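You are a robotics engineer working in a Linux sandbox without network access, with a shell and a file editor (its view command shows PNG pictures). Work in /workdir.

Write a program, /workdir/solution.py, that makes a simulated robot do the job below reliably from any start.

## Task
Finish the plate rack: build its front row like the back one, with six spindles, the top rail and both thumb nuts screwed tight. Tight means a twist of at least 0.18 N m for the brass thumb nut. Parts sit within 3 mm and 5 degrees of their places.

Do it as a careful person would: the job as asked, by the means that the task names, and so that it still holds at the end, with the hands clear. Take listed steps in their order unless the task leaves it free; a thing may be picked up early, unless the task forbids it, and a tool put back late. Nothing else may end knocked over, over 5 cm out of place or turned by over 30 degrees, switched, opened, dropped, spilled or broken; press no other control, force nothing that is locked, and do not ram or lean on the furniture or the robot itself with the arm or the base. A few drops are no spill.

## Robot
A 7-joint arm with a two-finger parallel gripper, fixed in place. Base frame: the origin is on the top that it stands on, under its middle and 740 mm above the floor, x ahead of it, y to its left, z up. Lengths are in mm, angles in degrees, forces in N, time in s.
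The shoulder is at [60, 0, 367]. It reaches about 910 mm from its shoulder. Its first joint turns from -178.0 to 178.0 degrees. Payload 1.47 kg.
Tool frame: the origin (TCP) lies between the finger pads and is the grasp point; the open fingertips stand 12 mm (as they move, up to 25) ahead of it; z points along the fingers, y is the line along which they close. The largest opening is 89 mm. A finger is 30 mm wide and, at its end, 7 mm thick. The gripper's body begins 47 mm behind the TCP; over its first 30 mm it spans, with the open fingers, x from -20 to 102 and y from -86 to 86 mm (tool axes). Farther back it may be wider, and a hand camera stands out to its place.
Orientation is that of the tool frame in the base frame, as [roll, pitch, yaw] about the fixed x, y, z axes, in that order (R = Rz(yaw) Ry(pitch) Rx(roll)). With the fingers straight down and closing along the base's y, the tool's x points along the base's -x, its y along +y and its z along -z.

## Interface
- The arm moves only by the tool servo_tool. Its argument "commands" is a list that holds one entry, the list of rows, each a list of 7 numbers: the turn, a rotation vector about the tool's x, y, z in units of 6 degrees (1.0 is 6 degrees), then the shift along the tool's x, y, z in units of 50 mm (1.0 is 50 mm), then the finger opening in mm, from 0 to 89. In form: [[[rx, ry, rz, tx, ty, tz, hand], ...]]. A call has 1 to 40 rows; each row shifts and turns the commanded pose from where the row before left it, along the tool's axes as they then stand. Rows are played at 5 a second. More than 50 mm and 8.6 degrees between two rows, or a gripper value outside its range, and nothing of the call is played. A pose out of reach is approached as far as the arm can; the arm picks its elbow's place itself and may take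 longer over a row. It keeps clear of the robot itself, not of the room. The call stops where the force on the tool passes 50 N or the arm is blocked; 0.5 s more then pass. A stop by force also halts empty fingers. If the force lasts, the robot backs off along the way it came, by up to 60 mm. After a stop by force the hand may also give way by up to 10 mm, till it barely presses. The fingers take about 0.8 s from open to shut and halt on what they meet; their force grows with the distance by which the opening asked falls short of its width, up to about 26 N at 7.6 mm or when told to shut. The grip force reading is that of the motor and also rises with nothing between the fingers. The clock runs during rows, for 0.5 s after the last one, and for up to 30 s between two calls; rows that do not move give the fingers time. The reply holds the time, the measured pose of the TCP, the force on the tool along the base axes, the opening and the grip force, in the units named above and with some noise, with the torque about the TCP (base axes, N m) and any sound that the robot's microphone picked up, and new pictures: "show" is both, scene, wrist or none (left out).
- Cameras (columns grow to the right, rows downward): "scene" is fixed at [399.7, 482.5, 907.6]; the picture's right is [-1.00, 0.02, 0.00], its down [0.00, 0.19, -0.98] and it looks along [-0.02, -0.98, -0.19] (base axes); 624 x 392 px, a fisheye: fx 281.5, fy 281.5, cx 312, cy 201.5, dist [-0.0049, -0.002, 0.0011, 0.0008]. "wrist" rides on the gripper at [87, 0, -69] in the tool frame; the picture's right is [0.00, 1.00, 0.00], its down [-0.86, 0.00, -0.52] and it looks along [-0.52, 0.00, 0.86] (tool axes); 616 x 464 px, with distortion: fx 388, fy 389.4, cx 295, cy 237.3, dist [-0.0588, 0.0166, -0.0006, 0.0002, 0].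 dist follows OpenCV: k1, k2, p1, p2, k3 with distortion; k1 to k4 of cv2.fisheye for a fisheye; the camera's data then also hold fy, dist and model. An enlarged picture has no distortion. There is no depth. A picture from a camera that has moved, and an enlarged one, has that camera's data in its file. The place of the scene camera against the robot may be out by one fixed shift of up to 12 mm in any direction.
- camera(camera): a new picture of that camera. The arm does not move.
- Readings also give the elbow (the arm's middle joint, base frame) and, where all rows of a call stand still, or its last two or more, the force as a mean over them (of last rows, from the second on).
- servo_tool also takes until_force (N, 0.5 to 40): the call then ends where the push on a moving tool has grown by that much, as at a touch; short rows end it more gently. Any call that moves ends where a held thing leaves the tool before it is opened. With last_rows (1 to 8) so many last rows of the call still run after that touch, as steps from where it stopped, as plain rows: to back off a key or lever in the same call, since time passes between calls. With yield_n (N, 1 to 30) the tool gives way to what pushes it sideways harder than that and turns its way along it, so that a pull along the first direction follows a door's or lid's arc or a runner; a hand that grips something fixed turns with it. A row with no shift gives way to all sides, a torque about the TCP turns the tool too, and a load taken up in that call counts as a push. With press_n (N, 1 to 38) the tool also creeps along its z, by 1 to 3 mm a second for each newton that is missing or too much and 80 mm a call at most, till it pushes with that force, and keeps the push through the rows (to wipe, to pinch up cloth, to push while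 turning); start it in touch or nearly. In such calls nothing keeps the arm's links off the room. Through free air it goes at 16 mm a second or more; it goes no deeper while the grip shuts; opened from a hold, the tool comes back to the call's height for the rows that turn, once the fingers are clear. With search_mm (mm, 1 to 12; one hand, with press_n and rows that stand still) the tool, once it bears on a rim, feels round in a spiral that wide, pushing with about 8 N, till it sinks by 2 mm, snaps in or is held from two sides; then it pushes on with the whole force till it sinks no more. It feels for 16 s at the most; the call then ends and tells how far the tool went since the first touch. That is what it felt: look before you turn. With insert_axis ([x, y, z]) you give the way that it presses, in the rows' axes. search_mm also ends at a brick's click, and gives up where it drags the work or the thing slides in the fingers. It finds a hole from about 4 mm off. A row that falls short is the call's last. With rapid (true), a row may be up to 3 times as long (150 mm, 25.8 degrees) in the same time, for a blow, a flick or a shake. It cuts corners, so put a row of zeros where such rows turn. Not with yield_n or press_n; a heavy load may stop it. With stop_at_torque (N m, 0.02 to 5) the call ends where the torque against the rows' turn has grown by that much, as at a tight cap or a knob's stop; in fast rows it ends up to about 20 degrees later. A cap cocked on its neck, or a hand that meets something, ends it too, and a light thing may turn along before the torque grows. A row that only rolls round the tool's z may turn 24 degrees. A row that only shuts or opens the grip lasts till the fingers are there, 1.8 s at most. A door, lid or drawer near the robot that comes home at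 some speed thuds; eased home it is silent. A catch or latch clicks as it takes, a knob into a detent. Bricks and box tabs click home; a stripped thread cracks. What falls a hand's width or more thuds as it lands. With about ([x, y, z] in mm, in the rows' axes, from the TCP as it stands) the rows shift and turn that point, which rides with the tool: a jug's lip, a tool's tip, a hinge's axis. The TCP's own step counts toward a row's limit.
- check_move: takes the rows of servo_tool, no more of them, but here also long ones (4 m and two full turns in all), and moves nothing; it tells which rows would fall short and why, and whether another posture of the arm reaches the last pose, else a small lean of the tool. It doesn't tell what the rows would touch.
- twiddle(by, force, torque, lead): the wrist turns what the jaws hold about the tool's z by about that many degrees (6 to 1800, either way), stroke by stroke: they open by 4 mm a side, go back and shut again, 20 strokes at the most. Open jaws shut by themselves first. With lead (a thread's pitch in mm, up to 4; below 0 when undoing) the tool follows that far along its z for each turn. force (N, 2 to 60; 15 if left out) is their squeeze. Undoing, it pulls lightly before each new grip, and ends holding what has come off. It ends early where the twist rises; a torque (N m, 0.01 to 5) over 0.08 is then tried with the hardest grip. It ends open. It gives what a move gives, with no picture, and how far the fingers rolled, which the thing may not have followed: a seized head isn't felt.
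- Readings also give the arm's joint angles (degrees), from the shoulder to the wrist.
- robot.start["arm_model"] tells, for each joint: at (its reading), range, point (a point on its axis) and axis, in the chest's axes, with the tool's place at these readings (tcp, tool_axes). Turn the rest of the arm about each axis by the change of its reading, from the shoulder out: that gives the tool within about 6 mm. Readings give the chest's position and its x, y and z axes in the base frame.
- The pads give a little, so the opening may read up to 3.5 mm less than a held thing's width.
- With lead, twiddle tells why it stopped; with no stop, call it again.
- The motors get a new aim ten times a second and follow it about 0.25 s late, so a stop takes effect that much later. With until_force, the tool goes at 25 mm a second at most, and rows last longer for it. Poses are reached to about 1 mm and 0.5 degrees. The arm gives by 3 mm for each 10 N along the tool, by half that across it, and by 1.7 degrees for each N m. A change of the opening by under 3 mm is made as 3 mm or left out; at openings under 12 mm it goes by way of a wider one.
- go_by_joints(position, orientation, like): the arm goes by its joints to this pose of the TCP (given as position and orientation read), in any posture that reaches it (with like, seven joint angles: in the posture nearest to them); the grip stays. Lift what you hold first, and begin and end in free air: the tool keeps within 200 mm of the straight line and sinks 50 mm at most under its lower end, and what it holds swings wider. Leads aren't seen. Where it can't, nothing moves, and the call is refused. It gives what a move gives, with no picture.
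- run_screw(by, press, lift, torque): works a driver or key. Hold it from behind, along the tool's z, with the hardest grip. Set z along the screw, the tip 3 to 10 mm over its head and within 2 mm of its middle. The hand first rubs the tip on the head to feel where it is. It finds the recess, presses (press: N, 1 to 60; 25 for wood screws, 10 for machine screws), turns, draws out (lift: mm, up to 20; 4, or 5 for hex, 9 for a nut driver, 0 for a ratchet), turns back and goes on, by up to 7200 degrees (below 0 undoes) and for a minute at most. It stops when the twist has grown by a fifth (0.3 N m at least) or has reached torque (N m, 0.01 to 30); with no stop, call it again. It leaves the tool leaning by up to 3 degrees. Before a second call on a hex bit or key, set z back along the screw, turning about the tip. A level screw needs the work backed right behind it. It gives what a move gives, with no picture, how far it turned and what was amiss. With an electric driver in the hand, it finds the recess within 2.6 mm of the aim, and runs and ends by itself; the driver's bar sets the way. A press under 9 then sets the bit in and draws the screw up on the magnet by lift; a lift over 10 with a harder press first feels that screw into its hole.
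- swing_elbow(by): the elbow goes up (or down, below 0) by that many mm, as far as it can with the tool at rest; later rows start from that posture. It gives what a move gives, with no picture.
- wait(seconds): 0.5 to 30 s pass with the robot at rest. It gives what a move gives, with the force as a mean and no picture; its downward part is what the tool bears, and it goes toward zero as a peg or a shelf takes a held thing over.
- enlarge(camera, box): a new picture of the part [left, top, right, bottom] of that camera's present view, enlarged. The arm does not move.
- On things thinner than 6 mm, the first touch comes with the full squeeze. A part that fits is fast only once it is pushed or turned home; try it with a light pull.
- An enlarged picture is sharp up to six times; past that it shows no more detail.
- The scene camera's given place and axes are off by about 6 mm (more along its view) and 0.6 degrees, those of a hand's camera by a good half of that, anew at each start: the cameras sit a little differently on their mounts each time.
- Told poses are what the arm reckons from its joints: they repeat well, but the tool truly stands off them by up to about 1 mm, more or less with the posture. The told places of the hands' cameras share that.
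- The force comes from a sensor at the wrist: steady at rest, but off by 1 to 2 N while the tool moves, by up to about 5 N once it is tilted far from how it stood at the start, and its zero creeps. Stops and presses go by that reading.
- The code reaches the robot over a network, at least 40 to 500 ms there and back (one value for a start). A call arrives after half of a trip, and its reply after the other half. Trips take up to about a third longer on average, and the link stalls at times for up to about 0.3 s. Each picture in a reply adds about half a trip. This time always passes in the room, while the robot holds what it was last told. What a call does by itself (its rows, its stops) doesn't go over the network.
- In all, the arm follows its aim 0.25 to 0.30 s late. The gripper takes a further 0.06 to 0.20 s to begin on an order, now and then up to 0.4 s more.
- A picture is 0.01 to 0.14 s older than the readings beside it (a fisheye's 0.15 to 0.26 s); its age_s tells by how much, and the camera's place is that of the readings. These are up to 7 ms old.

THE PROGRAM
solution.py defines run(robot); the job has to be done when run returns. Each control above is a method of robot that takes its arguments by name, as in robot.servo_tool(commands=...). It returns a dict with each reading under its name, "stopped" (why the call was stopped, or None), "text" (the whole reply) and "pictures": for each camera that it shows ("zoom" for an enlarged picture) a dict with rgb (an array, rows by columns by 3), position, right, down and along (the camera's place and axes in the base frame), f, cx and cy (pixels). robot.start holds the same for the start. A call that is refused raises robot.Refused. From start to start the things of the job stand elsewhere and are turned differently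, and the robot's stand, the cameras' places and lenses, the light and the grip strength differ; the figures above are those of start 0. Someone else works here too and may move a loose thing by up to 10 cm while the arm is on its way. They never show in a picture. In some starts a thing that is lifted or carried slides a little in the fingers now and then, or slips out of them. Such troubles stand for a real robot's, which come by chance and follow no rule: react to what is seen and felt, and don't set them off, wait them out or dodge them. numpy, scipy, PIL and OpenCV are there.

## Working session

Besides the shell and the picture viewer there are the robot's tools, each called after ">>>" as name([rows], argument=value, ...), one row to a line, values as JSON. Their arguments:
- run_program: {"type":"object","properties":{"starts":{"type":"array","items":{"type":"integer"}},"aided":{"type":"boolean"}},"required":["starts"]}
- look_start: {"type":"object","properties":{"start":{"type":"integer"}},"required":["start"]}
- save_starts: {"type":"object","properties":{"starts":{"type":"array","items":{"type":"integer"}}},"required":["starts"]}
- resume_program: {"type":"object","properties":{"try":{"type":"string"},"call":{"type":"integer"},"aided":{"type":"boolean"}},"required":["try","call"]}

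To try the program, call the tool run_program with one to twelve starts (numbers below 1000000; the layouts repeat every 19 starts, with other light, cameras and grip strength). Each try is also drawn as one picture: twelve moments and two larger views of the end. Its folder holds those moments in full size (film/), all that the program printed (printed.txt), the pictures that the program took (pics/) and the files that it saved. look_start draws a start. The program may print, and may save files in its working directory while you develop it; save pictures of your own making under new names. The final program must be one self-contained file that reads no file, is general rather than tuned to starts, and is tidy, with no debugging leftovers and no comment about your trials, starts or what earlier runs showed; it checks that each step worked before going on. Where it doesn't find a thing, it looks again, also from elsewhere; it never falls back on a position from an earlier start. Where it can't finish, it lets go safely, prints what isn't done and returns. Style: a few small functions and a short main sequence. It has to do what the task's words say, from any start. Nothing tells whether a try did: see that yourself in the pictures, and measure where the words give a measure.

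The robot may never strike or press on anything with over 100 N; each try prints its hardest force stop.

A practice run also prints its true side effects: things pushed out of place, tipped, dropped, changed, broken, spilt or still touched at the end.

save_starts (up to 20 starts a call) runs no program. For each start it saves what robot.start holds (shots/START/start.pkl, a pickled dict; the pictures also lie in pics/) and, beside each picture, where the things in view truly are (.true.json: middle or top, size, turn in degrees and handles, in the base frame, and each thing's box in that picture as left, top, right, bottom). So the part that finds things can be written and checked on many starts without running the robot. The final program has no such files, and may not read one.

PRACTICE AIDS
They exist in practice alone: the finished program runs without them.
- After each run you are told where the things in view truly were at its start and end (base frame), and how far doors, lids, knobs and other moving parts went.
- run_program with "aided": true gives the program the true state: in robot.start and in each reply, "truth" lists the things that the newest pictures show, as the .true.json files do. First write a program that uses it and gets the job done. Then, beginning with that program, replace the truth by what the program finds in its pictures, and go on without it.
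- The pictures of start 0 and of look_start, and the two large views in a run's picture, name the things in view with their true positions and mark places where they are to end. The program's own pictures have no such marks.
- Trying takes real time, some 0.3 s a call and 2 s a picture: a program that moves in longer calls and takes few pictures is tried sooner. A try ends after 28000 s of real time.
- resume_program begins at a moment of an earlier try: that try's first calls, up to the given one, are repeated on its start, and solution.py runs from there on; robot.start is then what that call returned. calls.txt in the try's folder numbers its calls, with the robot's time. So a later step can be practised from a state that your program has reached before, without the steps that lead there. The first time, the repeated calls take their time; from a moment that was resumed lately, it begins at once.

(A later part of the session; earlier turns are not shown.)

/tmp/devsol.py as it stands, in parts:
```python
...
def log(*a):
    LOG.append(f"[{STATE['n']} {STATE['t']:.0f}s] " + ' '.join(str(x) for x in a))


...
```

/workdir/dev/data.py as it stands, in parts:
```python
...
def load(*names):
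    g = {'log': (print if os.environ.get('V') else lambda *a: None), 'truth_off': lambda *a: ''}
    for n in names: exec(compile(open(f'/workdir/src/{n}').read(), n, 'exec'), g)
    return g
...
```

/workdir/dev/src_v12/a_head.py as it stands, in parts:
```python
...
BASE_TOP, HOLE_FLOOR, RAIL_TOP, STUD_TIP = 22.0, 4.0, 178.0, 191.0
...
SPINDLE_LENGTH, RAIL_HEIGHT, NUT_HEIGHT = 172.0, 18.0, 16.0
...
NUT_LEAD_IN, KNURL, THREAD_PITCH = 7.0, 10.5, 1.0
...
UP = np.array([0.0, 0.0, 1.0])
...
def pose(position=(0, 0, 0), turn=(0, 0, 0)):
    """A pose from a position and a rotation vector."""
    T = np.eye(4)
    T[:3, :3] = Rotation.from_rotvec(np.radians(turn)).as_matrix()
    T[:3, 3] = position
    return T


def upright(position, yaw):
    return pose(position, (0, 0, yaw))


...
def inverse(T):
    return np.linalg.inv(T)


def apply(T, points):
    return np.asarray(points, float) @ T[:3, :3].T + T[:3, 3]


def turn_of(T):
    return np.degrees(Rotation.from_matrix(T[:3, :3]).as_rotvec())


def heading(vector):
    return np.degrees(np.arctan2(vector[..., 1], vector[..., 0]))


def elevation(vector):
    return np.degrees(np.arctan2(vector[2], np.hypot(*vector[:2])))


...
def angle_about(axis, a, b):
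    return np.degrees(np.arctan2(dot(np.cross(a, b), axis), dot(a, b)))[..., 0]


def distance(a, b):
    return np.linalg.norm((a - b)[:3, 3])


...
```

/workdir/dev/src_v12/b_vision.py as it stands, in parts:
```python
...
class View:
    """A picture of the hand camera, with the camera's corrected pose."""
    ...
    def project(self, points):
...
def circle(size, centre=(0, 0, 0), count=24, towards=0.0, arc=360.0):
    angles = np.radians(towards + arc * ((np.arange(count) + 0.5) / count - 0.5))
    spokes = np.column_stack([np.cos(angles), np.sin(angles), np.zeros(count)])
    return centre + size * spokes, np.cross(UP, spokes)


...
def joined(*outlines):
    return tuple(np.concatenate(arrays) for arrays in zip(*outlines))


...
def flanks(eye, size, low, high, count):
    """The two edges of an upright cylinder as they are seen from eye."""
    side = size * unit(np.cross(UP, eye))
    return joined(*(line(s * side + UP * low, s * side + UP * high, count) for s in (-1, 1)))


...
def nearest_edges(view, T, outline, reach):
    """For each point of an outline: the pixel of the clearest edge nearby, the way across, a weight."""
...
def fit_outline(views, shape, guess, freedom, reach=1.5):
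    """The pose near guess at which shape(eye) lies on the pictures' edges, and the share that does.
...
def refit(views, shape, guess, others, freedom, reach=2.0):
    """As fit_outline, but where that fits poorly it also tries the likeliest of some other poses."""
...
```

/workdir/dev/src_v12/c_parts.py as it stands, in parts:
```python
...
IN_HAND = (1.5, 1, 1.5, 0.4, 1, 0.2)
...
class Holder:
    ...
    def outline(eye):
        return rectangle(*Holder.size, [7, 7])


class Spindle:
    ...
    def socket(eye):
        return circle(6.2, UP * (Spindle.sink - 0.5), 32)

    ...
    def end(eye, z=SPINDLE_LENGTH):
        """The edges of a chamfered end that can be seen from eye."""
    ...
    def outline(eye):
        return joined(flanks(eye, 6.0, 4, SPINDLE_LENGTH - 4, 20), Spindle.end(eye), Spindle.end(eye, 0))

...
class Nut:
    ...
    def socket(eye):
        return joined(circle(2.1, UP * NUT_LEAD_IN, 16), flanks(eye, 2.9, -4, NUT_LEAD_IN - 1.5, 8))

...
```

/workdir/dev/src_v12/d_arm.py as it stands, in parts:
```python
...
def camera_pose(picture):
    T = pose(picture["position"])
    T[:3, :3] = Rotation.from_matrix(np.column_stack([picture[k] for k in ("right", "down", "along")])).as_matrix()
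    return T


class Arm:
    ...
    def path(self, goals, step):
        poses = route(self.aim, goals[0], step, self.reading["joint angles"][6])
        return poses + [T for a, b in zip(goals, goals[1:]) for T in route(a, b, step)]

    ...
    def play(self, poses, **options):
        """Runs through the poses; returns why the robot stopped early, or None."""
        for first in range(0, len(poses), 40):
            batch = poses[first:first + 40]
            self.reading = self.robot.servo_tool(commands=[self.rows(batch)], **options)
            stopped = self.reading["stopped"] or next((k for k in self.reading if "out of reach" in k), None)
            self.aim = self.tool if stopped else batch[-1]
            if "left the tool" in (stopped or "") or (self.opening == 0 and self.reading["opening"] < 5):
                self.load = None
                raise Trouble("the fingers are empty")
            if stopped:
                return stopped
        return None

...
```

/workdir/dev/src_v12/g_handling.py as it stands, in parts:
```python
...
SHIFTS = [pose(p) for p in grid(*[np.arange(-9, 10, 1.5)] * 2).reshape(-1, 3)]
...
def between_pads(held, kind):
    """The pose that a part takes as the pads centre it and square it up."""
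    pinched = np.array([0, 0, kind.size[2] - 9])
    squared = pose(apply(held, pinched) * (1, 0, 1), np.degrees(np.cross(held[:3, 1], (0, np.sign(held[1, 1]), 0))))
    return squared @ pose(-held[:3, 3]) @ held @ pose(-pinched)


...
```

```bash
cd /workdir && cat > dev/t92.py <<'EOF'
import glob,re,collections,numpy as np
np.set_printoptions(precision=2,suppress=True,linewidth=200)
by=collections.defaultdict(list)
def vec(l,k=0): return np.array(re.findall(r'\[([^\]]*)\]',l)[1+k].split(),float)
for f in sorted(glob.glob('/workdir/runs/0[4-7]*/log.txt')):
    st=None
    for l in open(f):
        if 'option thumb nut' in l: st=dict(lean=float(l.split('lean')[1].split()[0]),run=f.split('/')[3])
        elif st is None: continue
        elif 'hover thumb' in l: st['hover']=vec(l)
        elif 'held thumb' in l and 'held' not in st: st['held']=vec(l); st['turn']=vec(l,1)
        elif 'socket' in l and 'held' in st: st['sock']=vec(l)
        elif 'lowered thumb' in l and 'sock' in st:
            st['short']=float(l.split()[6]); by[st['lean']].append(st); st=None
for lean in sorted(by):
    S=[s for s in by[lean] if np.abs(s['held']).max()<3]
    H=np.array([s['held'] for s in S]); K=np.array([s['sock'] for s in S]); V=np.array([s['hover'] for s in S]); sh=np.array([s['short'] for s in S])
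    print(lean,len(S),'held',H.mean(0)[:2],H.std(0)[:2],'sock',K.mean(0)[:2],K.std(0)[:2],'first miss',np.mean(sh>3).round(2),'short ok',sh[sh<3].mean().round(2),sh[sh<3].std().round(2))
    print('    miss held x',H[sh>3,0],'ok',np.sort(H[sh<3,0]))
EOF
python dev/t92.py; grep -n "def fit_outline" -A42 src/b_vision.py; grep -n "def refit" -A16 src/b_vision.py
```

```text
-24.0 39 held [-0.56 -0.06] [0.63 0.23] sock [-0.76  0.17] [1.78 1.16] first miss 0.46 short ok 0.02 0.42
    miss held x [-2.  -1.2 -1.   0.7 -0.2 -1.3 -0.6 -0.7 -0.7 -0.5 -1.5 -1.4 -0.5 -0.3 -0.9 -0.3 -0.7 -0.8] ok [-1.8 -1.4 -0.8 -0.8 -0.7 -0.7 -0.7 -0.7 -0.7 -0.5 -0.5 -0.4 -0.3 -0.1 -0.   0.   0.1  0.1  0.3  0.7  0.9]
-12.0 35 held [-0.23 -0.1 ] [0.56 0.2 ] sock [-0.46 -0.22] [0.63 0.4 ] first miss 0.09 short ok 0.06 0.3
    miss held x [ 2.4 -0.  -0.7] ok [-1.  -0.9 -0.8 -0.7 -0.6 -0.6 -0.6 -0.5 -0.5 -0.5 -0.4 -0.4 -0.4 -0.4 -0.4 -0.3 -0.3 -0.3 -0.3 -0.2 -0.2 -0.2 -0.2 -0.1 -0.1 -0.  -0.  -0.   0.1  0.1  0.3  0.5]
-2.0 1 held [-0.2 -0.1] [0. 0.] sock [-0.5 -0.3] [0. 0.] first miss 0.0 short ok 0.1 0.0
    miss held x [] ok [-0.2]
-0.0 19 held [-0.06 -0.08] [0.81 0.33] sock [ 0.02 -0.59] [1.04 1.38] first miss 0.37 short ok 0.27 0.77
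    miss held x [-0.6 -0.9  1.2 -0.   2.7 -0.6 -0.2] ok [-1.  -0.7 -0.6 -0.3 -0.3 -0.3 -0.1 -0.   0.   0.1  0.2  0.2]
12.0 37 held [-0.22 -0.14] [0.32 0.29] sock [-0.44 -0.16] [0.39 0.36] first miss 0.05 short ok 0.04 0.5
    miss held x [-0.4 -0.5] ok [-0.8 -0.7 -0.7 -0.6 -0.5 -0.4 -0.4 -0.4 -0.3 -0.3 -0.3 -0.3 -0.3 -0.3 -0.3 -0.3 -0.3 -0.3 -0.3 -0.2 -0.2 -0.2 -0.2 -0.1 -0.1 -0.1  0.  -0.  -0.  -0.  -0.  -0.  -0.   0.8  0.8]
24.0 7 held [-0.01 -0.06] [0.33 0.16] sock [-0.11 -0.2 ] [0.36 0.29] first miss 0.14 short ok 0.1 0.27
    miss held x [-0.2] ok [-0.5 -0.3  0.1  0.1  0.1  0.6]
253:def fit_outline(views, shape, guess, freedom, reach=1.5):
254-    """The pose near guess at which shape(eye) lies on the pictures' edges, and the share that does.
255-
256-    freedom tells how far the part may be off along and about each of its own axes."""
257-    outlines = [shape(apply(inverse(guess), view.eye)) for view in views]
258-    x = np.zeros(6)
259-
260-    def placed(x):
261-        return guess @ pose(*(x * freedom).reshape(2, 3))
262-
263-    def gaps(x, edges):
264-        return np.concatenate([np.sum((view.project(apply(placed(x), outline[0])) - found) * way, 1)
265-                               for view, outline, (found, way, _) in zip(views, outlines, edges)])
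266-
267-    for within in (reach, 0.6 * reach, 0.4 * reach):
268-        edges = [nearest_edges(view, placed(x), outline, within) for view, outline in zip(views, outlines)]
269-        weight = np.concatenate([edge[2] for edge in edges])
270-        for _ in range(4):
271-            gap = gaps(x, edges)
272-            slopes = np.column_stack([(gaps(x + d, edges) - gap) / 0.01 for d in 0.01 * np.eye(6)])
273-            trust = weight / (1 + (gap / (0.3 * within)) ** 2) / 0.4 ** 2
274-            x = x - np.linalg.solve(slopes.T * trust @ slopes + np.eye(6), slopes.T * trust @ gap + x)
275-    seen = sum(view.contains(view.project(apply(placed(x), o[0]))).sum() for view, o in zip(views, outlines))
276-    return placed(x), np.sum(weight * (abs(gaps(x, edges)) < 0.3 * reach)) / max(seen, 20)
277-
278-
279-def refit(views, shape, guess, others, freedom, reach=2.0):
280-    """As fit_outline, but where that fits poorly it also tries the likeliest of some other poses."""
281-    best, share = fit_outline(views, shape, guess, freedom, reach)
282-    if share > 0.75:
283-        return best, share
284-    support = sum(edge_support(view, others, shape(apply(inverse(guess), view.eye)), 1.0) for view in views)
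285-    ends, fits = in_world(others, shape(UP)[0][::10]), [(best, share, 0.12)]
286-    for _ in range(6):
287-        k = np.argmax(support)
288-        fits.append((*fit_outline(views, shape, others[k], freedom, reach), 0.0))
289-        support[abs(ends - ends[k]).max((1, 2)) < 5] = 0
290-    return max(fits, key=lambda fit: fit[1] + fit[2])[:2]
291-
292-
279:def refit(views, shape, guess, others, freedom, reach=2.0):
280-    """As fit_outline, but where that fits poorly it also tries the likeliest of some other poses."""
281-    best, share = fit_outline(views, shape, guess, freedom, reach)
282-    if share > 0.75:
283-        return best, share
284-    support = sum(edge_support(view, others, shape(apply(inverse(guess), view.eye)), 1.0) for view in views)
285-    ends, fits = in_world(others, shape(UP)[0][::10]), [(best, share, 0.12)]
286-    for _ in range(6):
287-        k = np.argmax(support)
288-        fits.append((*fit_outline(views, shape, others[k], freedom, reach), 0.0))
289-        support[abs(ends - ends[k]).max((1, 2)) < 5] = 0
290-    return max(fits, key=lambda fit: fit[1] + fit[2])[:2]
291-
292-
```

```bash
cd /workdir && sed -n 395,504p runs/069_start239/calls.txt | sed 's/servo_tool/s/; s/ s / /' | tr '\n' ';'; echo; for n in 481 482 492 493 502 503 508 509 517 518 526 527 536 537 543 544 550; do python - <<EOF
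import json
d=json.load(open('runs/069_start239/pics/${n}_zoom.json'))
print($n,{k:d[k] for k in d if k in ('position','along')})
EOF
done; cat runs/069_start239/pics/481_zoom.json
```

```text
395 489.9 enlarge;396 490.2 check_move;397 490.4 check_move;398 490.5 check_move;399 490.7 check_move;400 492.6 s;401 494.9 s;402 496.6 s;403 559.4 twiddle;404 565.1 s;405 566.4 s;406 628.6 twiddle;407 634.3 s;408 635.6 s;409 636.9 s;410 638.2 s;411 639.5 s;412 651.7 twiddle;413 653.4 s;414 683.4 twiddle;415 683.6 check_move;416 683.8 check_move;417 684.0 check_move;418 684.2 check_move;419 686.0 s;420 689.2 s;421 690.2 swing_elbow;422 690.3 camera;423 692.5 s;424 692.7 check_move;425 692.9 check_move;426 696.6 s;427 697.6 swing_elbow;428 699.7 s;429 699.9 camera;430 701.5 s;431 702.7 s;432 705.4 s;433 706.9 s;434 709.2 s;435 712.9 s;436 713.1 enlarge;437 713.4 enlarge;438 715.0 s;439 716.3 s;440 717.6 s;441 718.9 s;442 720.1 s;443 722.4 s;444 723.9 s;445 725.4 s;446 725.5 enlarge;447 725.9 enlarge;448 727.5 s;449 728.7 s;450 730.0 s;451 731.3 s;452 732.6 s;453 734.9 s;454 736.4 s;455 737.8 s;456 738.0 enlarge;457 738.3 enlarge;458 740.0 s;459 741.8 s;460 743.2 s;461 744.7 s;462 744.9 enlarge;463 745.2 enlarge;464 746.8 s;465 748.1 s;466 749.4 s;467 750.7 s;468 752.8 s;469 754.3 s;470 755.6 s;471 755.8 enlarge;472 756.1 enlarge;473 757.7 s;474 759.0 s;475 760.3 s;476 762.2 s;477 763.7 s;478 765.2 s;479 765.4 enlarge;480 765.7 enlarge;481 767.3 s;482 768.5 s;483 769.8 s;484 771.1 s;485 772.4 s;486 774.3 s;487 775.8 s;488 777.3 s;489 777.5 enlarge;490 777.8 enlarge;491 779.4 s;492 780.7 s;493 782.5 s;494 784.0 s;495 785.5 s;496 785.7 enlarge;497 786.0 enlarge;498 787.6 s;499 788.9 s;500 791.9 s;501 793.3 s;502 794.8 s;503 795.0 enlarge;504 795.4 check_move;
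481 {'position': [352.3, -379.6, 286.6], 'along': [-0.5626, 0.6045, -0.564]}
482 {'position': [352.2, -379.7, 286.6], 'along': [-0.5623, 0.6046, -0.564]}
492 {'position': [354.1, -379.7, 287.7], 'along': [-0.5644, 0.5959, -0.5713]}
493 {'position': [354.0, -379.7, 287.7], 'along': [-0.5643, 0.596, -0.5713]}
502 {'position': [352.4, -380.5, 289.1], 'along': [-0.5533, 0.5938, -0.5842]}
503 {'position': [352.4, -380.5, 289.1], 'along': [-0.5533, 0.5938, -0.5842]}
508 {'position': [354.7, -380.6, 291.5], 'along': [-0.5529, 0.584, -0.5943]}
509 {'position': [354.7, -380.6, 291.5], 'along': [-0.5528, 0.5841, -0.5944]}
517 {'position': [354.9, -381.1, 291.8], 'along': [-0.5435, 0.5853, -0.6017]}
518 {'position': [355.0, -381.1, 291.8], 'along': [-0.5435, 0.5852, -0.6017]}
526 {'position': [354.0, -382.0, 294.4], 'along': [-0.5358, 0.5749, -0.6184]}
527 {'position': [354.0, -382.0, 294.4], 'along': [-0.5358, 0.5749, -0.6184]}
536 {'position': [353.0, -380.6, 295.2], 'along': [-0.5326, 0.5705, -0.6251]}
537 {'position': [353.0, -380.6, 295.2], 'along': [-0.5326, 0.5705, -0.6252]}
543 {'position': [353.2, -380.2, 296.1], 'along': [-0.5338, 0.5639, -0.6301]}
544 {'position': [353.3, -380.3, 296.1], 'along': [-0.5339, 0.5639, -0.6301]}
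550 {'position': [363.1, -392.3, 330.5], 'along': [-0.5212, 0.5678, -0.637]}
{"position": [352.3, -379.6, 286.6], "right": [-0.7319, -0.6814, -0.0003], "down": [-0.3845, 0.4127, 0.8258], "along": [-0.5626, 0.6045, -0.564], "f": 1036.7, "cx": 306.6, "cy": 27.3, "age_s": 0.025}
```

```bash
cd /workdir && cat dev/t46.py | head -60; sed -n 1,30p dev/dbg.py; sed -n 1,75p src/b_vision.py; sed -n 195,252p src/b_vision.py
```

```text
"""offline planning on a recorded state"""
import sys,pickle,glob,time,numpy as np
sys.path.insert(0,'/workdir'); import solution as S; from solution import *
def live(v):
    if isinstance(v,str) and v[:1]=='@': return getattr(S,v[1:])
    if isinstance(v,(list,tuple)): return type(v)(live(x) for x in v)
    if isinstance(v,dict): return {live(a):live(b) for a,b in v.items()}
    return v
class Fake(S._Arm):
    def __init__(s,c,mount):
        s.reading=c['r']; s.aim=s.tool; s.mount=mount; s.opening=89; s.correction=np.eye(4); s.load=None
    def grip(s,o): s.opening=o
    def can_reach(s,goals):
        P=np.array(s.path(goals,45)); sp,ah=stretch(P); r,b,t=posture(P)[2]
        return sp.max()<640 and sp.min()>140 and b.min()>5 and b.max()<175
def state(run,n):
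    D=pickle.load(open(glob.glob('/workdir/runs/'+run)[0]+'/calls.pkl','rb'))
    c=[c for c in D['calls'] if c['n']<=n and 'position' in c['r'] and 'joint angles' in c['r']][-1]
    k=[c for c in D['calls'] if c['n']<=n][-1]['kit']
    kit=S._Kit(k['rack']); vars(kit).update(live(k)); return Fake(c,D['mount']),kit,D
if __name__=='__main__':
    arm,kit,D=state('031_start103',335)
    print([ (k.name,apply(inverse(kit.rack),T[:3,3]).round()) for k,T in kit.fallen])
    part=kit.suspect; arm.opening=23
    fr,g,sl=pinches(Spindle,part); c=sl+awkwardness(g,kit,23)
    for k in np.argsort(c)[:12]:
        balls=hand_balls(23); way=[*column(kit,g[k])[::-1],g[k]]
        cen=in_world(np.array(arm.path(way,10)),balls[:,:3])
        print(round(c[k],1),'strain',strain(g[k]).round(1),'tip',apply(inverse(kit.rack),apply(g[k],UP*25)).round(),'z',g[k][:3,2].round(2),stretch(g[k]),np.round(posture(g[k])[2]),'path',crowding(cen,*balls[:,3:].T,kit.boxes()).max().round(1))
    print([x['r'].get('text','')[:200] for x in D['calls'] if 333<=x['n']<=336])


# ================================================================ development wrapper
import pickle, traceback
np.set_printoptions(precision=1, suppress=True, linewidth=200)
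LOG, CALLS, STATE = [], [], {'truth': [], 'n': 0, 't': 0}
NAMES = {'spindle': 'maple spindle', 'top rail': 'walnut top rail', 'thumb nut': 'brass thumb nut'}


def log(*a):
    LOG.append(f"[{STATE['n']} {STATE['t']:.0f}s] " + ' '.join(str(x) for x in a))


def truth_off(kind, T):
    c = apply(T, (0, 0, kind.size[2] / 2))
    ts = [t for t in STATE['truth'] if t['name'] == NAMES[kind.name]]
    if not ts: return ''
    t = min(ts, key=lambda t: np.linalg.norm(t['centre'] - c))
    return f"true-seen {t['centre'] - c} tilt {t['tilt']}"


def snapshot():
    def plain(v):
        if isinstance(v, type): return '@' + v.__name__
        if isinstance(v, (list, tuple)): return type(v)(plain(x) for x in v)
        if isinstance(v, dict): return {plain(a): plain(b) for a, b in v.items()}
        return v
    return plain(vars(STATE['kit'])) if 'kit' in STATE else None


# ---------------------------------------------------------------- pictures

class View:
    """A picture of the hand camera, with the camera's corrected pose."""

    def __init__(self, picture, told, correction, opening=np.inf):
        self.rgb = picture["rgb"].astype(np.float32)
        self.light = np.log(self.rgb @ np.float32([0.5, 0.4, 0.1]) + 12)
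        self.tint = np.log(cv2.GaussianBlur(self.rgb, (0, 0), 0.7) + 12)
        self.smooth = cv2.GaussianBlur(self.tint, (0, 0), 0.7)
        self.focal = np.array([picture["f"], picture.get("fy", picture["f"])])
        self.centre = np.array([picture["cx"], picture["cy"]])
        self.dist = np.array(picture.get("dist", np.zeros(5)), float)
        self.told, self.opening = told, opening
        self.pose = told @ correction
        self.covered = np.zeros(self.light.shape, np.uint8)

    @property
    def eye(self):
        return self.pose[:3, 3]

    def project(self, points):
        local = (np.asarray(points, float) - self.eye) @ self.pose[:3, :3]
        x, y = np.moveaxis(np.clip(local[..., :2] / np.maximum(local[..., 2:], 1e-3), -2, 2), -1, 0)
        k1, k2, p1, p2, k3 = self.dist
        r2 = x * x + y * y
        gain = 1 + r2 * (k1 + r2 * (k2 + r2 * k3))
        bent = np.stack([x * gain + 2 * p1 * x * y + p2 * (r2 + 2 * x * x),
                         y * gain + 2 * p2 * x * y + p1 * (r2 + 2 * y * y)], -1)
        return bent * self.focal + self.centre

    def rays(self, pixels):
        bent = (np.reshape(pixels, (-1, 1, 2)) - self.centre) / self.focal
        flat = cv2.undistortPoints(bent, np.eye(3), self.dist).reshape(-1, 2)
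        return np.column_stack([flat, np.ones(len(flat))]) @ self.pose[:3, :3].T

    def at_height(self, pixels, z):
        rays = self.rays(pixels)
        return self.eye + rays * ((z - self.eye[2]) / np.minimum(rays[:, 2:], -0.01))

    def scale(self, points):
        """Pixels for each mm at these points."""
        return self.focal[0] / np.maximum((points - self.eye) @ self.pose[:3, 2], 1.0)

    def contains(self, pixels):
        """Whether pixels lie in the picture, clear of the fingers and of what is covered."""
        x, y = np.moveaxis((pixels - self.centre) / self.focal, -1, 0)
        inside = np.all((pixels > 2) & (pixels < np.array(self.light.shape[::-1]) - 3), -1)
        columns, rows = np.moveaxis(pixels.astype(int) * inside[..., None], -1, 0)
        beside = abs(x) - self.opening / 250
        return inside & (self.covered[rows, columns] == 0) & ((y < 0.1) | (beside < 0) | (beside > 0.05 + 0.8 * y))

    def cover(self, boxes, level):
        """Leaves out of the picture what the boxes hide of things that lie below a level."""
        for middle, half in boxes:
            corners = apply(middle, (half + 1) * list(product((-1, 1), repeat=3)))
            if corners[:, 2].max() > level:
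                corners[:, 2] = np.maximum(corners[:, 2], level)
                cv2.fillConvexPoly(self.covered, cv2.convexHull(self.project(corners).astype(np.int32)), 1)

    def sample(self, layer, points):
        return read(layer, self.project(points))


def read(layer, pixels):
    """The values of an image at a two-dimensional array of pixels."""
    return cv2.remap(layer, pixels.astype(np.float32), None, cv2.INTER_LINEAR,
                     borderMode=cv2.BORDER_REPLICATE)


def grid(xs, ys, z=0.0):
    x, y = np.meshgrid(xs, ys)
    return np.stack([x, y, np.full(x.shape, float(z))], -1)


    return centre + size * spokes, np.cross(UP, spokes)


def line(start, end, count):
    return np.linspace(start, end, count), np.tile(unit(np.subtract(end, start, dtype=float)), (count, 1))


def joined(*outlines):
    return tuple(np.concatenate(arrays) for arrays in zip(*outlines))


def rectangle(length, width, z, counts):
    corners = np.array([(x * length / 2, y * width / 2, z) for x, y in ((-1, -1), (1, -1), (1, 1), (-1, 1))])
    return joined(*(line(a + 2 * unit(b - a), b - 2 * unit(b - a), count)
                    for a, b, count in zip(corners, np.roll(corners, -1, 0), 2 * counts)))


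def flanks(eye, size, low, high, count):
    """The two edges of an upright cylinder as they are seen from eye."""
    side = size * unit(np.cross(UP, eye))
    return joined(*(line(s * side + UP * low, s * side + UP * high, count) for s in (-1, 1)))


def across(view, poses, outline):
    """The pixels of an outline at each of the poses, and steps of one mm across it there."""
    points = in_world(poses, outline[0])
    pixels = view.project(points)
    tangent = unit(view.project(in_world(poses, outline[0] + 0.1 * outline[1])) - pixels)
    return pixels, tangent[..., ::-1] * (1, -1) * view.scale(points)[..., None]


def edge_support(view, poses, outline, width):
    """For each pose, from 0 to 1: how clearly the picture has edges along the outline, within width."""
    support = []
    for batch in np.array_split(poses, len(poses) // 4000 + 1):
        pixels, steps = across(view, batch, outline)
        over, along = (np.linalg.norm(read(view.smooth, pixels + step) - read(view.smooth, pixels - step), axis=-1)
                       for step in (width * steps, width * steps[..., ::-1] * (1, -1)))
        support.append(np.mean(np.maximum(over - along, 0) / (over + 0.08) * view.contains(pixels), -1))
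    return np.concatenate(support)


def nearest_edges(view, T, outline, reach):
    """For each point of an outline: the pixel of the clearest edge nearby, the way across, a weight."""
    (pixels,), (steps,) = across(view, T[None], outline)
    offsets = np.linspace(-1.5 * reach, 1.5 * reach, 61)
    profiles = read(view.rgb, pixels[:, None] + steps[:, None] * offsets[:, None])
    blur = max(2.0, 0.6 / (view.scale(apply(T, outline[0].mean(0))) * (offsets[1] - offsets[0])))
    slope = np.linalg.norm(ndimage.gaussian_filter1d(profiles, blur, 1, order=1, mode="nearest"), axis=-1)
    best = np.argmax(slope * np.exp(-0.5 * (offsets / reach) ** 2), 1)[:, None]
    height = np.take_along_axis(slope, best, 1)
    crest = np.maximum(slope - 0.7 * height, 1e-9) * (abs(np.arange(61) - best) <= 2 * blur)
    contrast = 2.5 * blur * height[:, 0] / (2 * profiles.mean((1, 2)) + 40)
    weight = contrast ** 2 / (contrast ** 2 + 0.06 ** 2) * view.contains(pixels)
    found = pixels + steps * (crest @ offsets / crest.sum(1))[:, None]
    return found, steps / (np.sum(steps ** 2, 1, keepdims=True) + 1e-9), weight
```

```bash
cd /workdir && grep -l "def view_of\|def load_view\|json" dev/*.py | head; python - <<'EOF'
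import pickle,glob
D=pickle.load(open('/workdir/runs/070_start239/calls.pkl','rb'))
for c in D['calls']:
    if c['name'] in('enlarge','camera') and c['n']>355: print(c['n'],c['name'],c['who'][:3],{k:(list(v)) for k,v in c['pics'].items()} if c['n']<365 else '', c['r'].get('text','')[:100].replace('\n',' | '))
EOF
ls runs/070_start239/pics | grep png | tail -22 | tr '\n' ' '
```

```text
dev/t3.py
dev/t4.py
356 camera ['look', 'look_from', 'recheck_rack'] {'wrist': ['position', 'right', 'down', 'along', 'f', 'cx', 'cy', 'fy', 'dist', 'model', 'age_s']} taken
362 camera ['look', 'take', 'put_on_top'] {'wrist': ['position', 'right', 'down', 'along', 'f', 'cx', 'cy', 'fy', 'dist', 'model', 'age_s']} taken
372 enlarge ['zoom', 'measure_held', 'seat']  2.54 times; it has an f, cx and cy of its own
373 enlarge ['zoom', 'measure_socket', 'seat']  4.52 times; it has an f, cx and cy of its own
379 enlarge ['zoom', 'measure_held', 'seat']  2.53 times; it has an f, cx and cy of its own
380 enlarge ['zoom', 'measure_socket', 'seat']  4.51 times; it has an f, cx and cy of its own
386 enlarge ['zoom', 'measure_held', 'seat']  2.54 times; it has an f, cx and cy of its own
387 enlarge ['zoom', 'measure_socket', 'seat']  4.52 times; it has an f, cx and cy of its own
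395 enlarge ['zoom', 'confirm', 'seat']  4.45 times; it has an f, cx and cy of its own
429 camera ['look', 'look_from', 'recheck_rack']  taken
436 camera ['look', 'take', 'put_on_top']  taken
446 enlarge ['zoom', 'measure_held', 'seat']  2.67 times; it has an f, cx and cy of its own
447 enlarge ['zoom', 'measure_socket', 'seat']  4.29 times; it has an f, cx and cy of its own
455 enlarge ['zoom', 'confirm', 'seat']  4.20 times; it has an f, cx and cy of its own
487 camera ['look', 'look_from', 'recheck_rack']  taken
345_wrist.png 349_wrist.png 353_wrist.png 362_wrist.png 369_wrist.png 378_wrist.png 388_wrist.png 396_wrist.png 402_wrist.png 413_zoom.png 414_zoom.png 420_zoom.png 421_zoom.png 428_zoom.png 429_zoom.png 437_zoom.png 475_wrist.png 482_wrist.png 492_zoom.png 493_zoom.png 502_zoom.png 537_wrist.png 
```

```bash
cd /workdir && cat > dev/t93.py <<'EOF'
"""collect nut episodes from dev runs -> dev/nuts.pkl"""
import glob,pickle,os,re,sys,numpy as np
eps=[]
for run in sorted(glob.glob('/workdir/runs/0[4-9]*')):
    if not os.path.exists(run+'/calls.pkl'): continue
    try: D=pickle.load(open(run+'/calls.pkl','rb'))
    except Exception as e: continue
    if 'kit' not in D['calls'][-1]: continue
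    files=[f for f in sorted(glob.glob(run+'/pics/*.png'),key=lambda f:int(os.path.basename(f).split('_')[0])) if not os.path.basename(f).startswith('000')]
    pc=[c for c in D['calls'] if c['name'] in('enlarge','camera')]
    if len(files)!=len(pc): print('skip',run,len(files),len(pc)); continue
    F={c['n']:f for c,f in zip(pc,files)}; C={c['n']:c for c in D['calls']}
    def tool(n):
        while 'position' not in C[n]['r'] or 'orientation' not in C[n]['r']: n-=1
        return C[n]['r']
    def pic(n): return dict(file=F[n],cam=list(C[n]['pics'].values())[0],r=tool(n))
    ep=None
    for l in open(run+'/log.txt'):
        m=re.match(r'\[(\d+) ',l)
        if not m: continue
        n=int(m.group(1))
        if 'option thumb nut' in l: lean=float(l.split('lean')[1].split()[0])
        elif 'hover thumb nut' in l:
            g=[k for k in range(n,n+14) if k in C and C[k]['who'][:3]==['play','grip','close_on']]
            ep=dict(run=os.path.basename(run),lean=lean,hover=pic(n),grip=tool(g[0]) if g else None,tries=[],correction=D['correction'],mount=D['mount'],kit=C[n]['kit']); eps.append(ep)
        elif ep is None: continue
        elif 'held thumb' in l: ep['tries'].append(dict(held=pic(n),log=l,low=[]))
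        elif 'socket' in l and ep['tries']: ep['tries'][-1]['socket']=pic(n)
        elif 'lowered thumb' in l and ep['tries']: ep['tries'][-1]['low'].append((float(l.split()[6]),tool(n)))
        elif 'confirm thumb' in l: ep['confirm']=pic(n); ep['confirm_log']=l; ep=None
        elif 'TROUBLE' in l: ep=None
eps=[e for e in eps if 'confirm' in e]
print(len(eps)); pickle.dump(eps,open('/workdir/dev/nuts.pkl','wb'))
EOF
python dev/t93.py
cat > dev/nutlib.py <<'EOF'
import sys,pickle,cv2,numpy as np
sys.path.insert(0,'/workdir'); import solution as S; from solution import *
np.set_printoptions(precision=2,suppress=True,linewidth=200)
EPS=pickle.load(open('/workdir/dev/nuts.pkl','rb'))
def tool_of(r):
    T=pose(r['position']); T[:3,:3]=Rotation.from_euler('xyz',r['orientation'],degrees=True).as_matrix(); return T
def view_of(e,p):
    pic=dict(p['cam'],rgb=cv2.imread(p['file'])[...,::-1]); told=camera_pose(pic); told[:3,3]=(tool_of(p['r'])@e['mount'])[:3,3]
    return View(pic,told,e['correction'],p['r']['opening'] if 'wrist' in p['file'] else np.inf)
def hover_fit(e):
    kit=e['kit']; part=kit['suspect']; g=tool_of(e['grip'])
    part=part@upright((0,0,0),angle_about(part[:3,2],part[:3,1],-g[:3,1]))
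    seen,s=refit([view_of(e,e['hover'])],Nut.outline,part,part@SHIFTS,(2,2,0.02,0.2,0.05,1))
    return seen,s,between_pads(inverse(g)@seen,Nut)
def draw(v,T,outline,k=2):
    im=cv2.resize(v.rgb.astype(np.uint8)[...,::-1],None,fx=k,fy=k,interpolation=cv2.INTER_CUBIC)
    for p in v.project(apply(T,outline[0])): cv2.circle(im,tuple(np.round((p+0.5)*k-0.5).astype(int).tolist()),2,(255,0,255),-1)
    return im
EOF
cat > dev/t94.py <<'EOF'
from nutlib import *
ims=[]
for lean in (-24,-12,12):
    for e in [e for e in EPS if e['lean']==lean and e['run']>'053'][2:4]:
        seen,s,held=hover_fit(e); p=e['tries'][0]['held']; v=view_of(e,p); g=tool_of(p['r'])@held
        T,sh=fit_outline([v],Nut.outline,g,(1.5,1,0.03,0.01,0.01,0.01))
        im=draw(v,T,Nut.outline(apply(inverse(T),v.eye)),3); c=(v.project(apply(T,UP*10))*3).astype(int)
        ims.append(im[c[1]-300:c[1]+300,c[0]-380:c[0]+380]); print(e['run'],lean,(inverse(g)@T)[:3,3],sh,elevation(apply(inverse(T),v.eye)-UP*10))
import os
if os.path.exists('/workdir/pics/m.png'): os.remove('/workdir/pics/m.png')
cv2.imwrite('/workdir/pics/m.png',np.vstack([np.hstack(ims[k:k+2]) for k in (0,2,4)]))
EOF
cd dev && OMP_NUM_THREADS=1 python t94.py
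```

```text
skip /workdir/runs/040_start132 80 79
skip /workdir/runs/041_start132 1 0
skip /workdir/runs/043_start125 7 6
skip /workdir/runs/044_start134 17 16
skip /workdir/runs/047_start170 22 21
skip /workdir/runs/048_start157 29 28
skip /workdir/runs/049_start160 66 65
skip /workdir/runs/050_start160 25 24
skip /workdir/runs/051_start151 16 15
skip /workdir/runs/052_start151 5 4
skip /workdir/runs/055_start186 5 4
skip /workdir/runs/058_start213 38 37
skip /workdir/runs/059_start217 20 19
skip /workdir/runs/060_start223 30 29
134
053_start176 -24 [ 0.28 -0.04 -0.  ] 0.7494799166018138 19.935124862955984
053_start178 -24 [-0.56  0.13  0.  ] 0.7420381121320059 22.964493094655865
053_start179 -12 [-0.49 -0.37  0.  ] 0.7509607370172068 34.903220290457654
053_start179 -12 [-0.16 -0.02  0.  ] 0.7910824097938727 34.82412558958651
053_start172 12 [-0.06  0.16  0.  ] 0.9445877925924583 57.50525446399547
053_start172 12 [-0.44  0.07  0.  ] 0.89422528010546 57.34519081425622
```

View /workdir/pics/m.png

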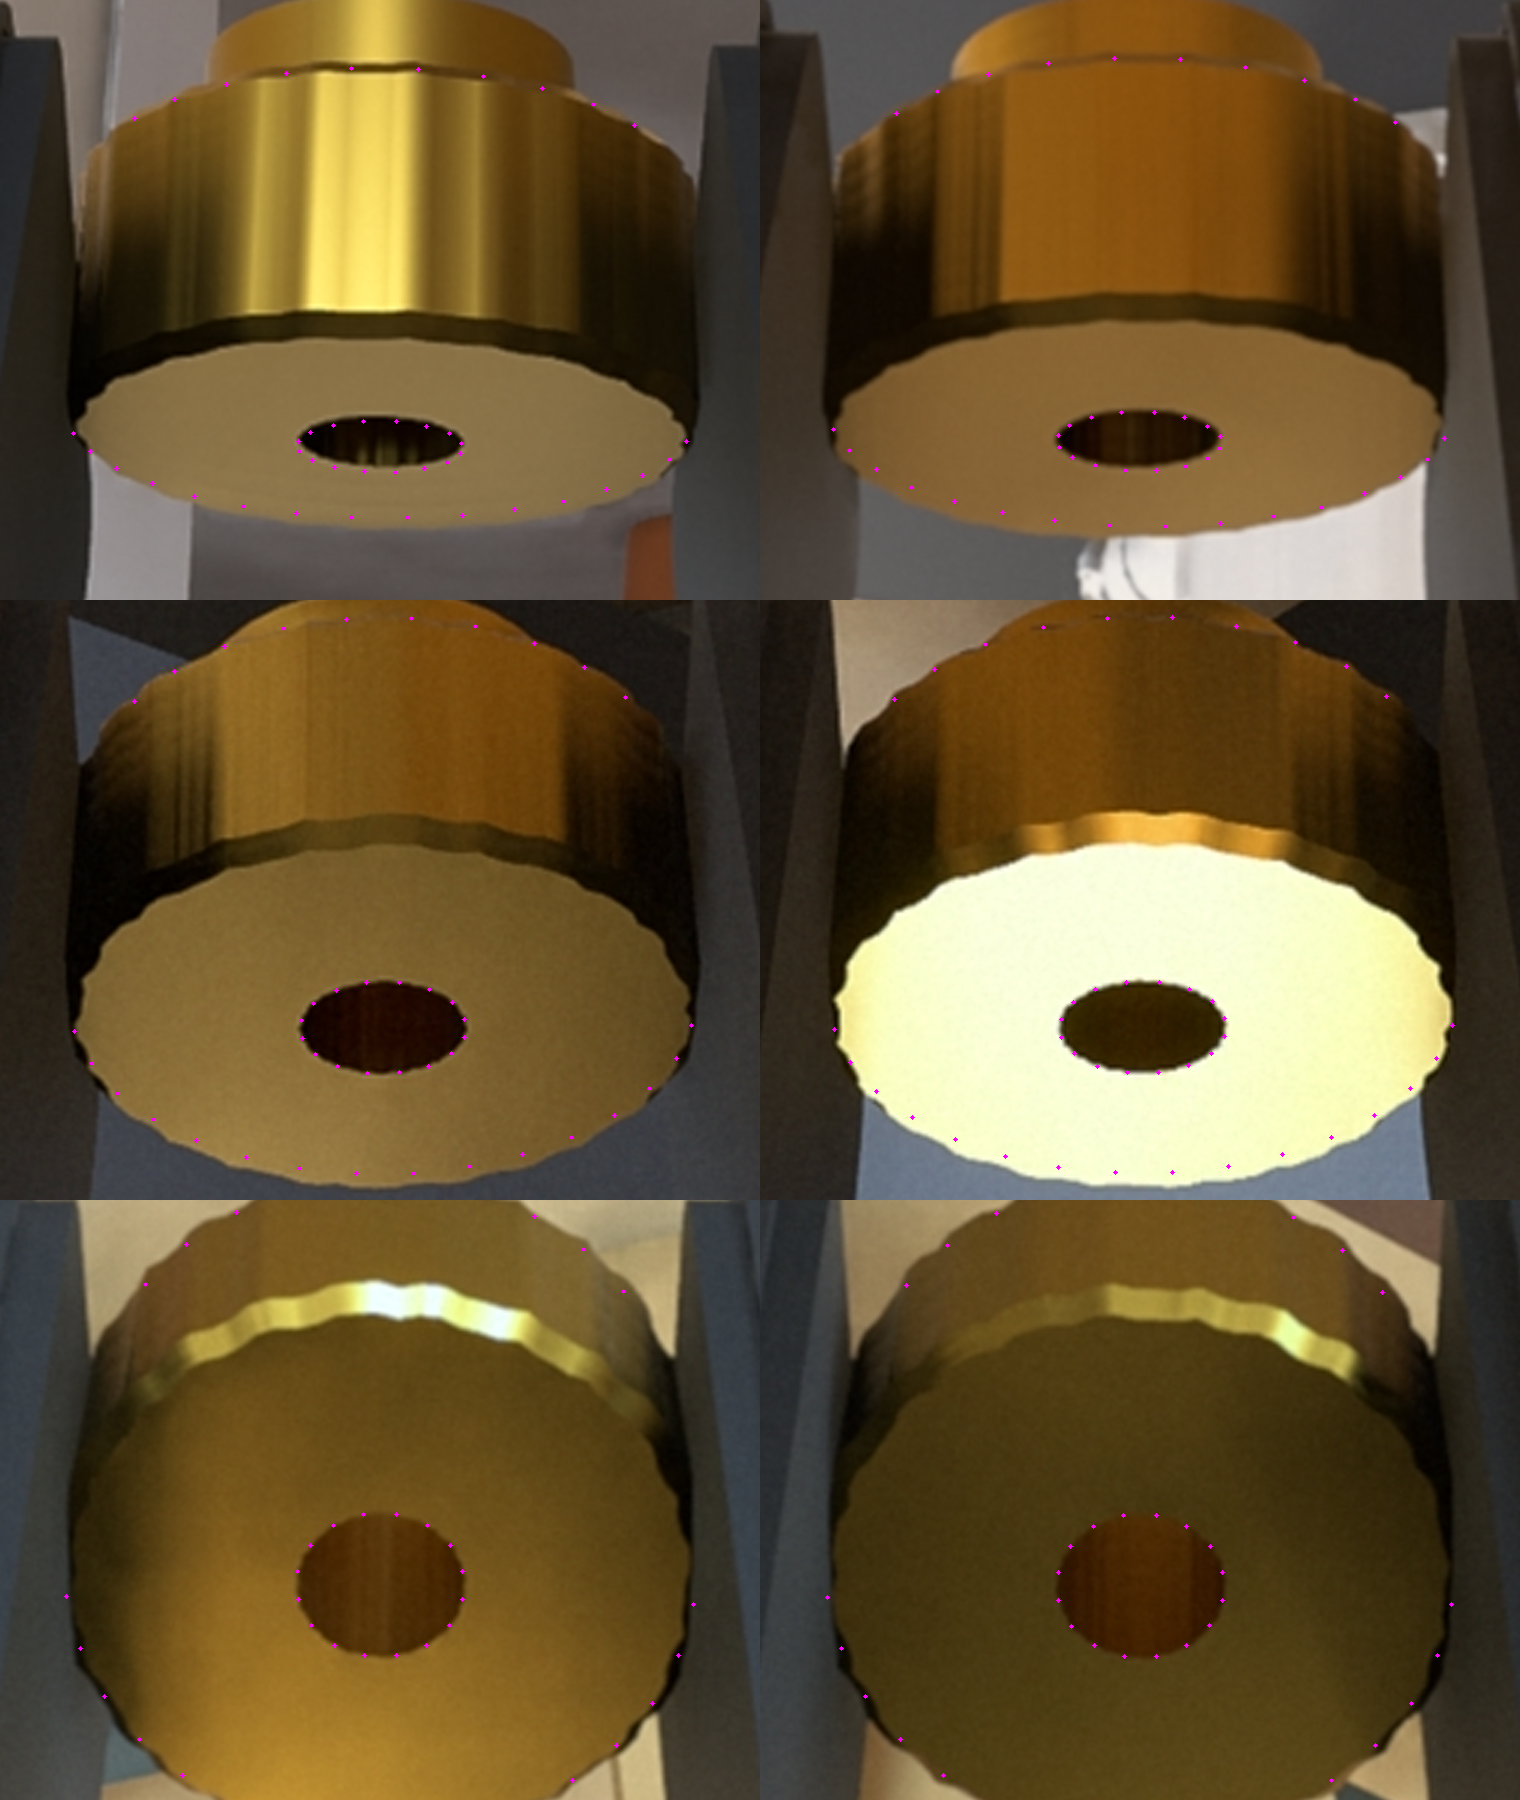

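```bash
cd /workdir/dev && cat > t95.py <<'EOF'
from nutlib import *
def model(p):
    rt,zt,rb,zb,rh=p
    def outline(eye):
        return joined(circle(rt,UP*zt,32,heading(-eye),180),circle(rb,UP*zb,20,heading(eye),120),circle(rh,UP*16,16))
    return outline
items=[]
for e in EPS:
    if e['run']<'045': continue
    seen,s,held=hover_fit(e); p=e['tries'][0]['held']; v=view_of(e,p); g=tool_of(p['r'])@held
    T,sh=fit_outline([v],Nut.outline,g,(1.5,1,0.03,0.01,0.01,0.01))
    if sh>0.65 and distance(T,g)<2.5: items.append((v,T,e['lean']))
print(len(items))
p=np.array([12.1,16,12.4,5.2,3.3])
for it in range(4):
    rows=[];rhs=[];W=[];data=[]
    for i,(v,T,lean) in enumerate(items):
        T,sh=fit_outline([v],model(p),T,(1.5,1,0.03,0.01,0.01,0.01),1.0); items[i]=(v,T,lean)
        eye=apply(inverse(T),v.eye); found,way,w=nearest_edges(v,T,model(p)(eye),0.5)
        gap=lambda q,d: np.sum((v.project(apply(T@pose(d),model(q)(eye)[0]))-found)*way,1)
        g0=gap(p,(0,0,0)); A=np.column_stack([(gap(p+d,(0,0,0))-g0)/.01 for d in .01*np.eye(5)]); B=np.column_stack([(gap(p,d)-g0)/.01 for d in .01*np.eye(3)[:2]])
        s=np.sqrt(w/(1+(g0/.2)**2)); A,B,g=A*s[:,None],B*s[:,None],g0*s
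        P=np.eye(len(g))-B@np.linalg.pinv(B); rows.append(P@A); rhs.append(P@g); data.append((lean,g0,w))
    d=np.linalg.lstsq(np.vstack(rows),-np.concatenate(rhs),rcond=None)[0]; p=p+d; print(p,np.std(np.concatenate(rhs)))
for lean in (-24,-12,0,12,24):
    G=np.array([g for l,g,w in data if l==lean]); print(lean,len(G),'far',np.median(G[:,:32],0)[::4],'near',np.median(G[:,32:52],0)[::4],'hole',np.median(G[:,52:],0)[::2])
EOF
OMP_NUM_THREADS=1 python t95.py; grep -n "def circle" -A8 ../src/b_vision.py
```

```text
192:def circle(size, centre=(0, 0, 0), count=24, towards=0.0, arc=360.0):
193-    angles = np.radians(towards + arc * ((np.arange(count) + 0.5) / count - 0.5))
194-    spokes = np.column_stack([np.cos(angles), np.sin(angles), np.zeros(count)])
195-    return centre + size * spokes, np.cross(UP, spokes)
196-
197-
198-def line(start, end, count):
199-    return np.linspace(start, end, count), np.tile(unit(np.subtract(end, start, dtype=float)), (count, 1))
200-Traceback (most recent call last):
  File "/workdir/dev/t95.py", line 10, in <module>
    seen,s,held=hover_fit(e); p=e['tries'][0]['held']; v=view_of(e,p); g=tool_of(p['r'])@held
                ~~~~~~~~~^^^
  File "/workdir/dev/nutlib.py", line 11, in hover_fit
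    kit=e['kit']; part=kit['suspect']; g=tool_of(e['grip'])
                                         ~~~~~~~^^^^^^^^^^^
  File "/workdir/dev/nutlib.py", line 6, in tool_of
    T=pose(r['position']); T[:3,:3]=Rotation.from_euler('xyz',r['orientation'],degrees=True).as_matrix(); return T
           ~^^^^^^^^^^^^
TypeError: 'NoneType' object is not subscriptable
```

```bash
cd /workdir/dev && sed -i "s/^EPS=.*/EPS=[e for e in pickle.load(open('\/workdir\/dev\/nuts.pkl','rb')) if e['grip'] and 'suspect' in e['kit']]/" nutlib.py && OMP_NUM_THREADS=1 python t95.py
```

```text
90
[12.16 15.97 12.62  5.39  3.29] 0.09123962689426443
[12.2  15.94 12.71  5.48  3.29] 0.08754292204193534
[12.23 15.93 12.76  5.53  3.29] 0.08716131771214783
[12.24 15.93 12.78  5.55  3.29] 0.08717617852342992
-24 32 far [-0.11 -0.06 -0.02  0.02  0.   -0.04  0.02  0.  ] near [-0.    0.02 -0.02 -0.09  0.02] hole [-0.02 -0.02  0.01 -0.02 -0.02 -0.03 -0.01 -0.02]
-12 20 far [-0.1  -0.01 -0.04 -0.01  0.01  0.   -0.04 -0.04] near [-0.01 -0.06  0.09 -0.08 -0.04] hole [-0.02 -0.03 -0.02 -0.02 -0.01 -0.01 -0.01 -0.02]
0 7 far [-0.01  0.02  0.   -0.02  0.03 -0.05  0.05 -0.03] near [ 0.11 -0.02  0.   -0.06  0.08] hole [ 0.01  0.02 -0.02  0.01  0.03  0.04  0.05  0.  ]
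12 24 far [ 0.11  0.13  0.15 -0.14  0.03 -0.06  0.16  0.  ] near [ 0.16 -0.04  0.06 -0.04 -0.05] hole [-0.02  0.    0.01  0.02  0.03  0.   -0.02 -0.02]
24 7 far [ 0.1   0.24  0.25  0.23 -0.04 -0.11  0.44 -0.02] near [ 0.11  0.14  0.09  0.14 -0.02] hole [-0.01  0.03  0.12  0.08  0.07  0.02 -0.31 -0.1 ]
```

```bash
cd /workdir/dev && cat > t96.py <<'EOF'
from nutlib import *
import collections
old=Nut.outline
def new(eye):
    slope = elevation(eye - UP * 10)
    face, near = (NUT_HEIGHT, 5.5) if slope > 0 else (0, 15.3)
    far = (12.2,NUT_HEIGHT) if slope>0 else (12.5,5.8)
    edges = [(circle(far[0], UP * far[1], 16, heading(-eye), 180), True),
             (circle(12.7, UP * (near if np.hypot(*eye[:2]) > 12 else far[1]), 10, heading(eye), 120), True),
             (circle(3.3, UP * face, 16), abs(slope) > 18),
             (circle(7.5, UP * 0, 10, heading(eye), 150), slope < 18),
             (flanks(eye, 12.5, 7, 14, 4), abs(slope) < 18)]
    return joined(*(edge for edge, seen in edges if seen))
def socket_fit(e,t,held,shape=None):
    g=tool_of(t['low'][-1][1])@held; rack=e['kit']['rack']; u=np.sign(apply(inverse(rack),g[:3,3])[0])
    goal=upright((*g[:2,3],rack[2,3]+STUD_TIP-NUT_LEAD_IN),heading(g[:3,0]))
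    v=view_of(e,t['socket']); return (*refit([v],shape or Nut.socket,goal,goal@SHIFTS,(3,3,0.01,0.01,0.01,0.01)),v)
if __name__=='__main__':
    res=collections.defaultdict(list)
    for e in EPS:
        if e['run']<'045' or len(e['tries'])>4: continue
        t=e['tries'][-1]
        if 'socket' not in t or not t['low'] or abs(t['low'][-1][0])>1: continue
        out=[]
        for shape in (old,new):
            Nut.outline=staticmethod(shape)
            seen,s,held=hover_fit(e); p=t['held']; v=view_of(e,p); g=tool_of(p['r'])@held
            T,sh=fit_outline([v],shape,g,np.multiply(IN_HAND,(1,1,0.02,1,1,1)))
            T0,sh0=fit_outline([v],shape,g,(1.5,1,0.03,0.01,0.01,0.01))
            if distance(T,g)>2.8 or sh<0.6: break
            stud,ss,_=socket_fit(e,t,held); end=tool_of(t['low'][-1][1])
            out+=[*(inverse(stud)@end@held)[:2,3],*(inverse(stud)@end@inverse(tool_of(p['r']))@T)[:2,3],*(inverse(stud)@end@inverse(tool_of(p['r']))@T0)[:2,3],turn_of(inverse(g)@T)[1],sh]
        else: res[e['lean']].append(out)
    print('cols: hover xy, held xy, held(no tilt) xy, tilt, share')
    for l in sorted(res):
        R=np.array(res[l]); print(l,len(R)); print('  old mean',R.mean(0)[:8],'sd',R.std(0)[:8]); print('  new mean',R.mean(0)[8:],'sd',R.std(0)[8:])
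EOF
OMP_NUM_THREADS=1 python t96.py
cat > t97.py <<'EOF'
from t96 import *
ims=[]
for lean in (-24,-12,12):
    for e in [e for e in EPS if e['lean']==lean and e['run']>'053'][2:6]:
        seen,s,held=hover_fit(e); T,sh,v=socket_fit(e,e['tries'][-1],held)
        im=draw(v,T,Nut.socket(apply(inverse(T),v.eye)),2); c=(v.project(apply(T,UP*2))*2).astype(int)
        ims.append(im[c[1]-240:c[1]+200,c[0]-190:c[0]+190])
import os
if os.path.exists('/workdir/pics/m.png'): os.remove('/workdir/pics/m.png')
cv2.imwrite('/workdir/pics/m.png',np.vstack([np.hstack(ims[k:k+4]) for k in (0,4,8)]))
EOF
OMP_NUM_THREADS=1 python t97.py
```

```text
cols: hover xy, held xy, held(no tilt) xy, tilt, share
-24.0 29
  old mean [ 0.1  -0.18 -0.47 -0.22 -0.26 -0.22  0.59  0.81] sd [1.02 0.32 1.04 0.23 1.05 0.24 0.2  0.11]
  new mean [ 0.37 -0.18  0.1  -0.2   0.1  -0.21 -0.08  0.95] sd [0.79 0.32 0.94 0.24 0.92 0.24 0.31 0.03]
-12.0 19
  old mean [ 0.03  0.23 -0.29  0.17 -0.08  0.17  0.68  0.89] sd [0.43 0.27 0.36 0.19 0.37 0.2  0.08 0.05]
  new mean [ 0.11  0.23  0.05  0.17  0.03  0.17 -0.13  0.91] sd [0.42 0.27 0.39 0.19 0.38 0.19 0.16 0.03]
-0.0 6
  old mean [ 0.48  0.41 -0.04  0.35  0.12  0.35  0.56  0.94] sd [0.51 0.44 0.44 0.21 0.44 0.21 0.07 0.03]
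  new mean [ 0.51  0.4   0.17  0.33  0.16  0.33 -0.06  0.95] sd [0.51 0.44 0.43 0.21 0.43 0.22 0.14 0.01]
12.0 22
  old mean [0.35 0.09 0.04 0.04 0.08 0.04 0.18 0.89] sd [0.3  0.33 0.31 0.26 0.31 0.26 0.07 0.05]
  new mean [ 0.33  0.09  0.1   0.04  0.09  0.04 -0.03  0.91] sd [0.29 0.33 0.31 0.26 0.31 0.26 0.08 0.04]
24.0 6
  old mean [ 0.13  0.25  0.17  0.22  0.15  0.22 -0.06  0.75] sd [0.35 0.23 0.07 0.18 0.06 0.18 0.09 0.06]
  new mean [ 0.1   0.26  0.13  0.19  0.13  0.19 -0.01  0.78] sd [0.36 0.23 0.08 0.17 0.07 0.18 0.07 0.06]
```

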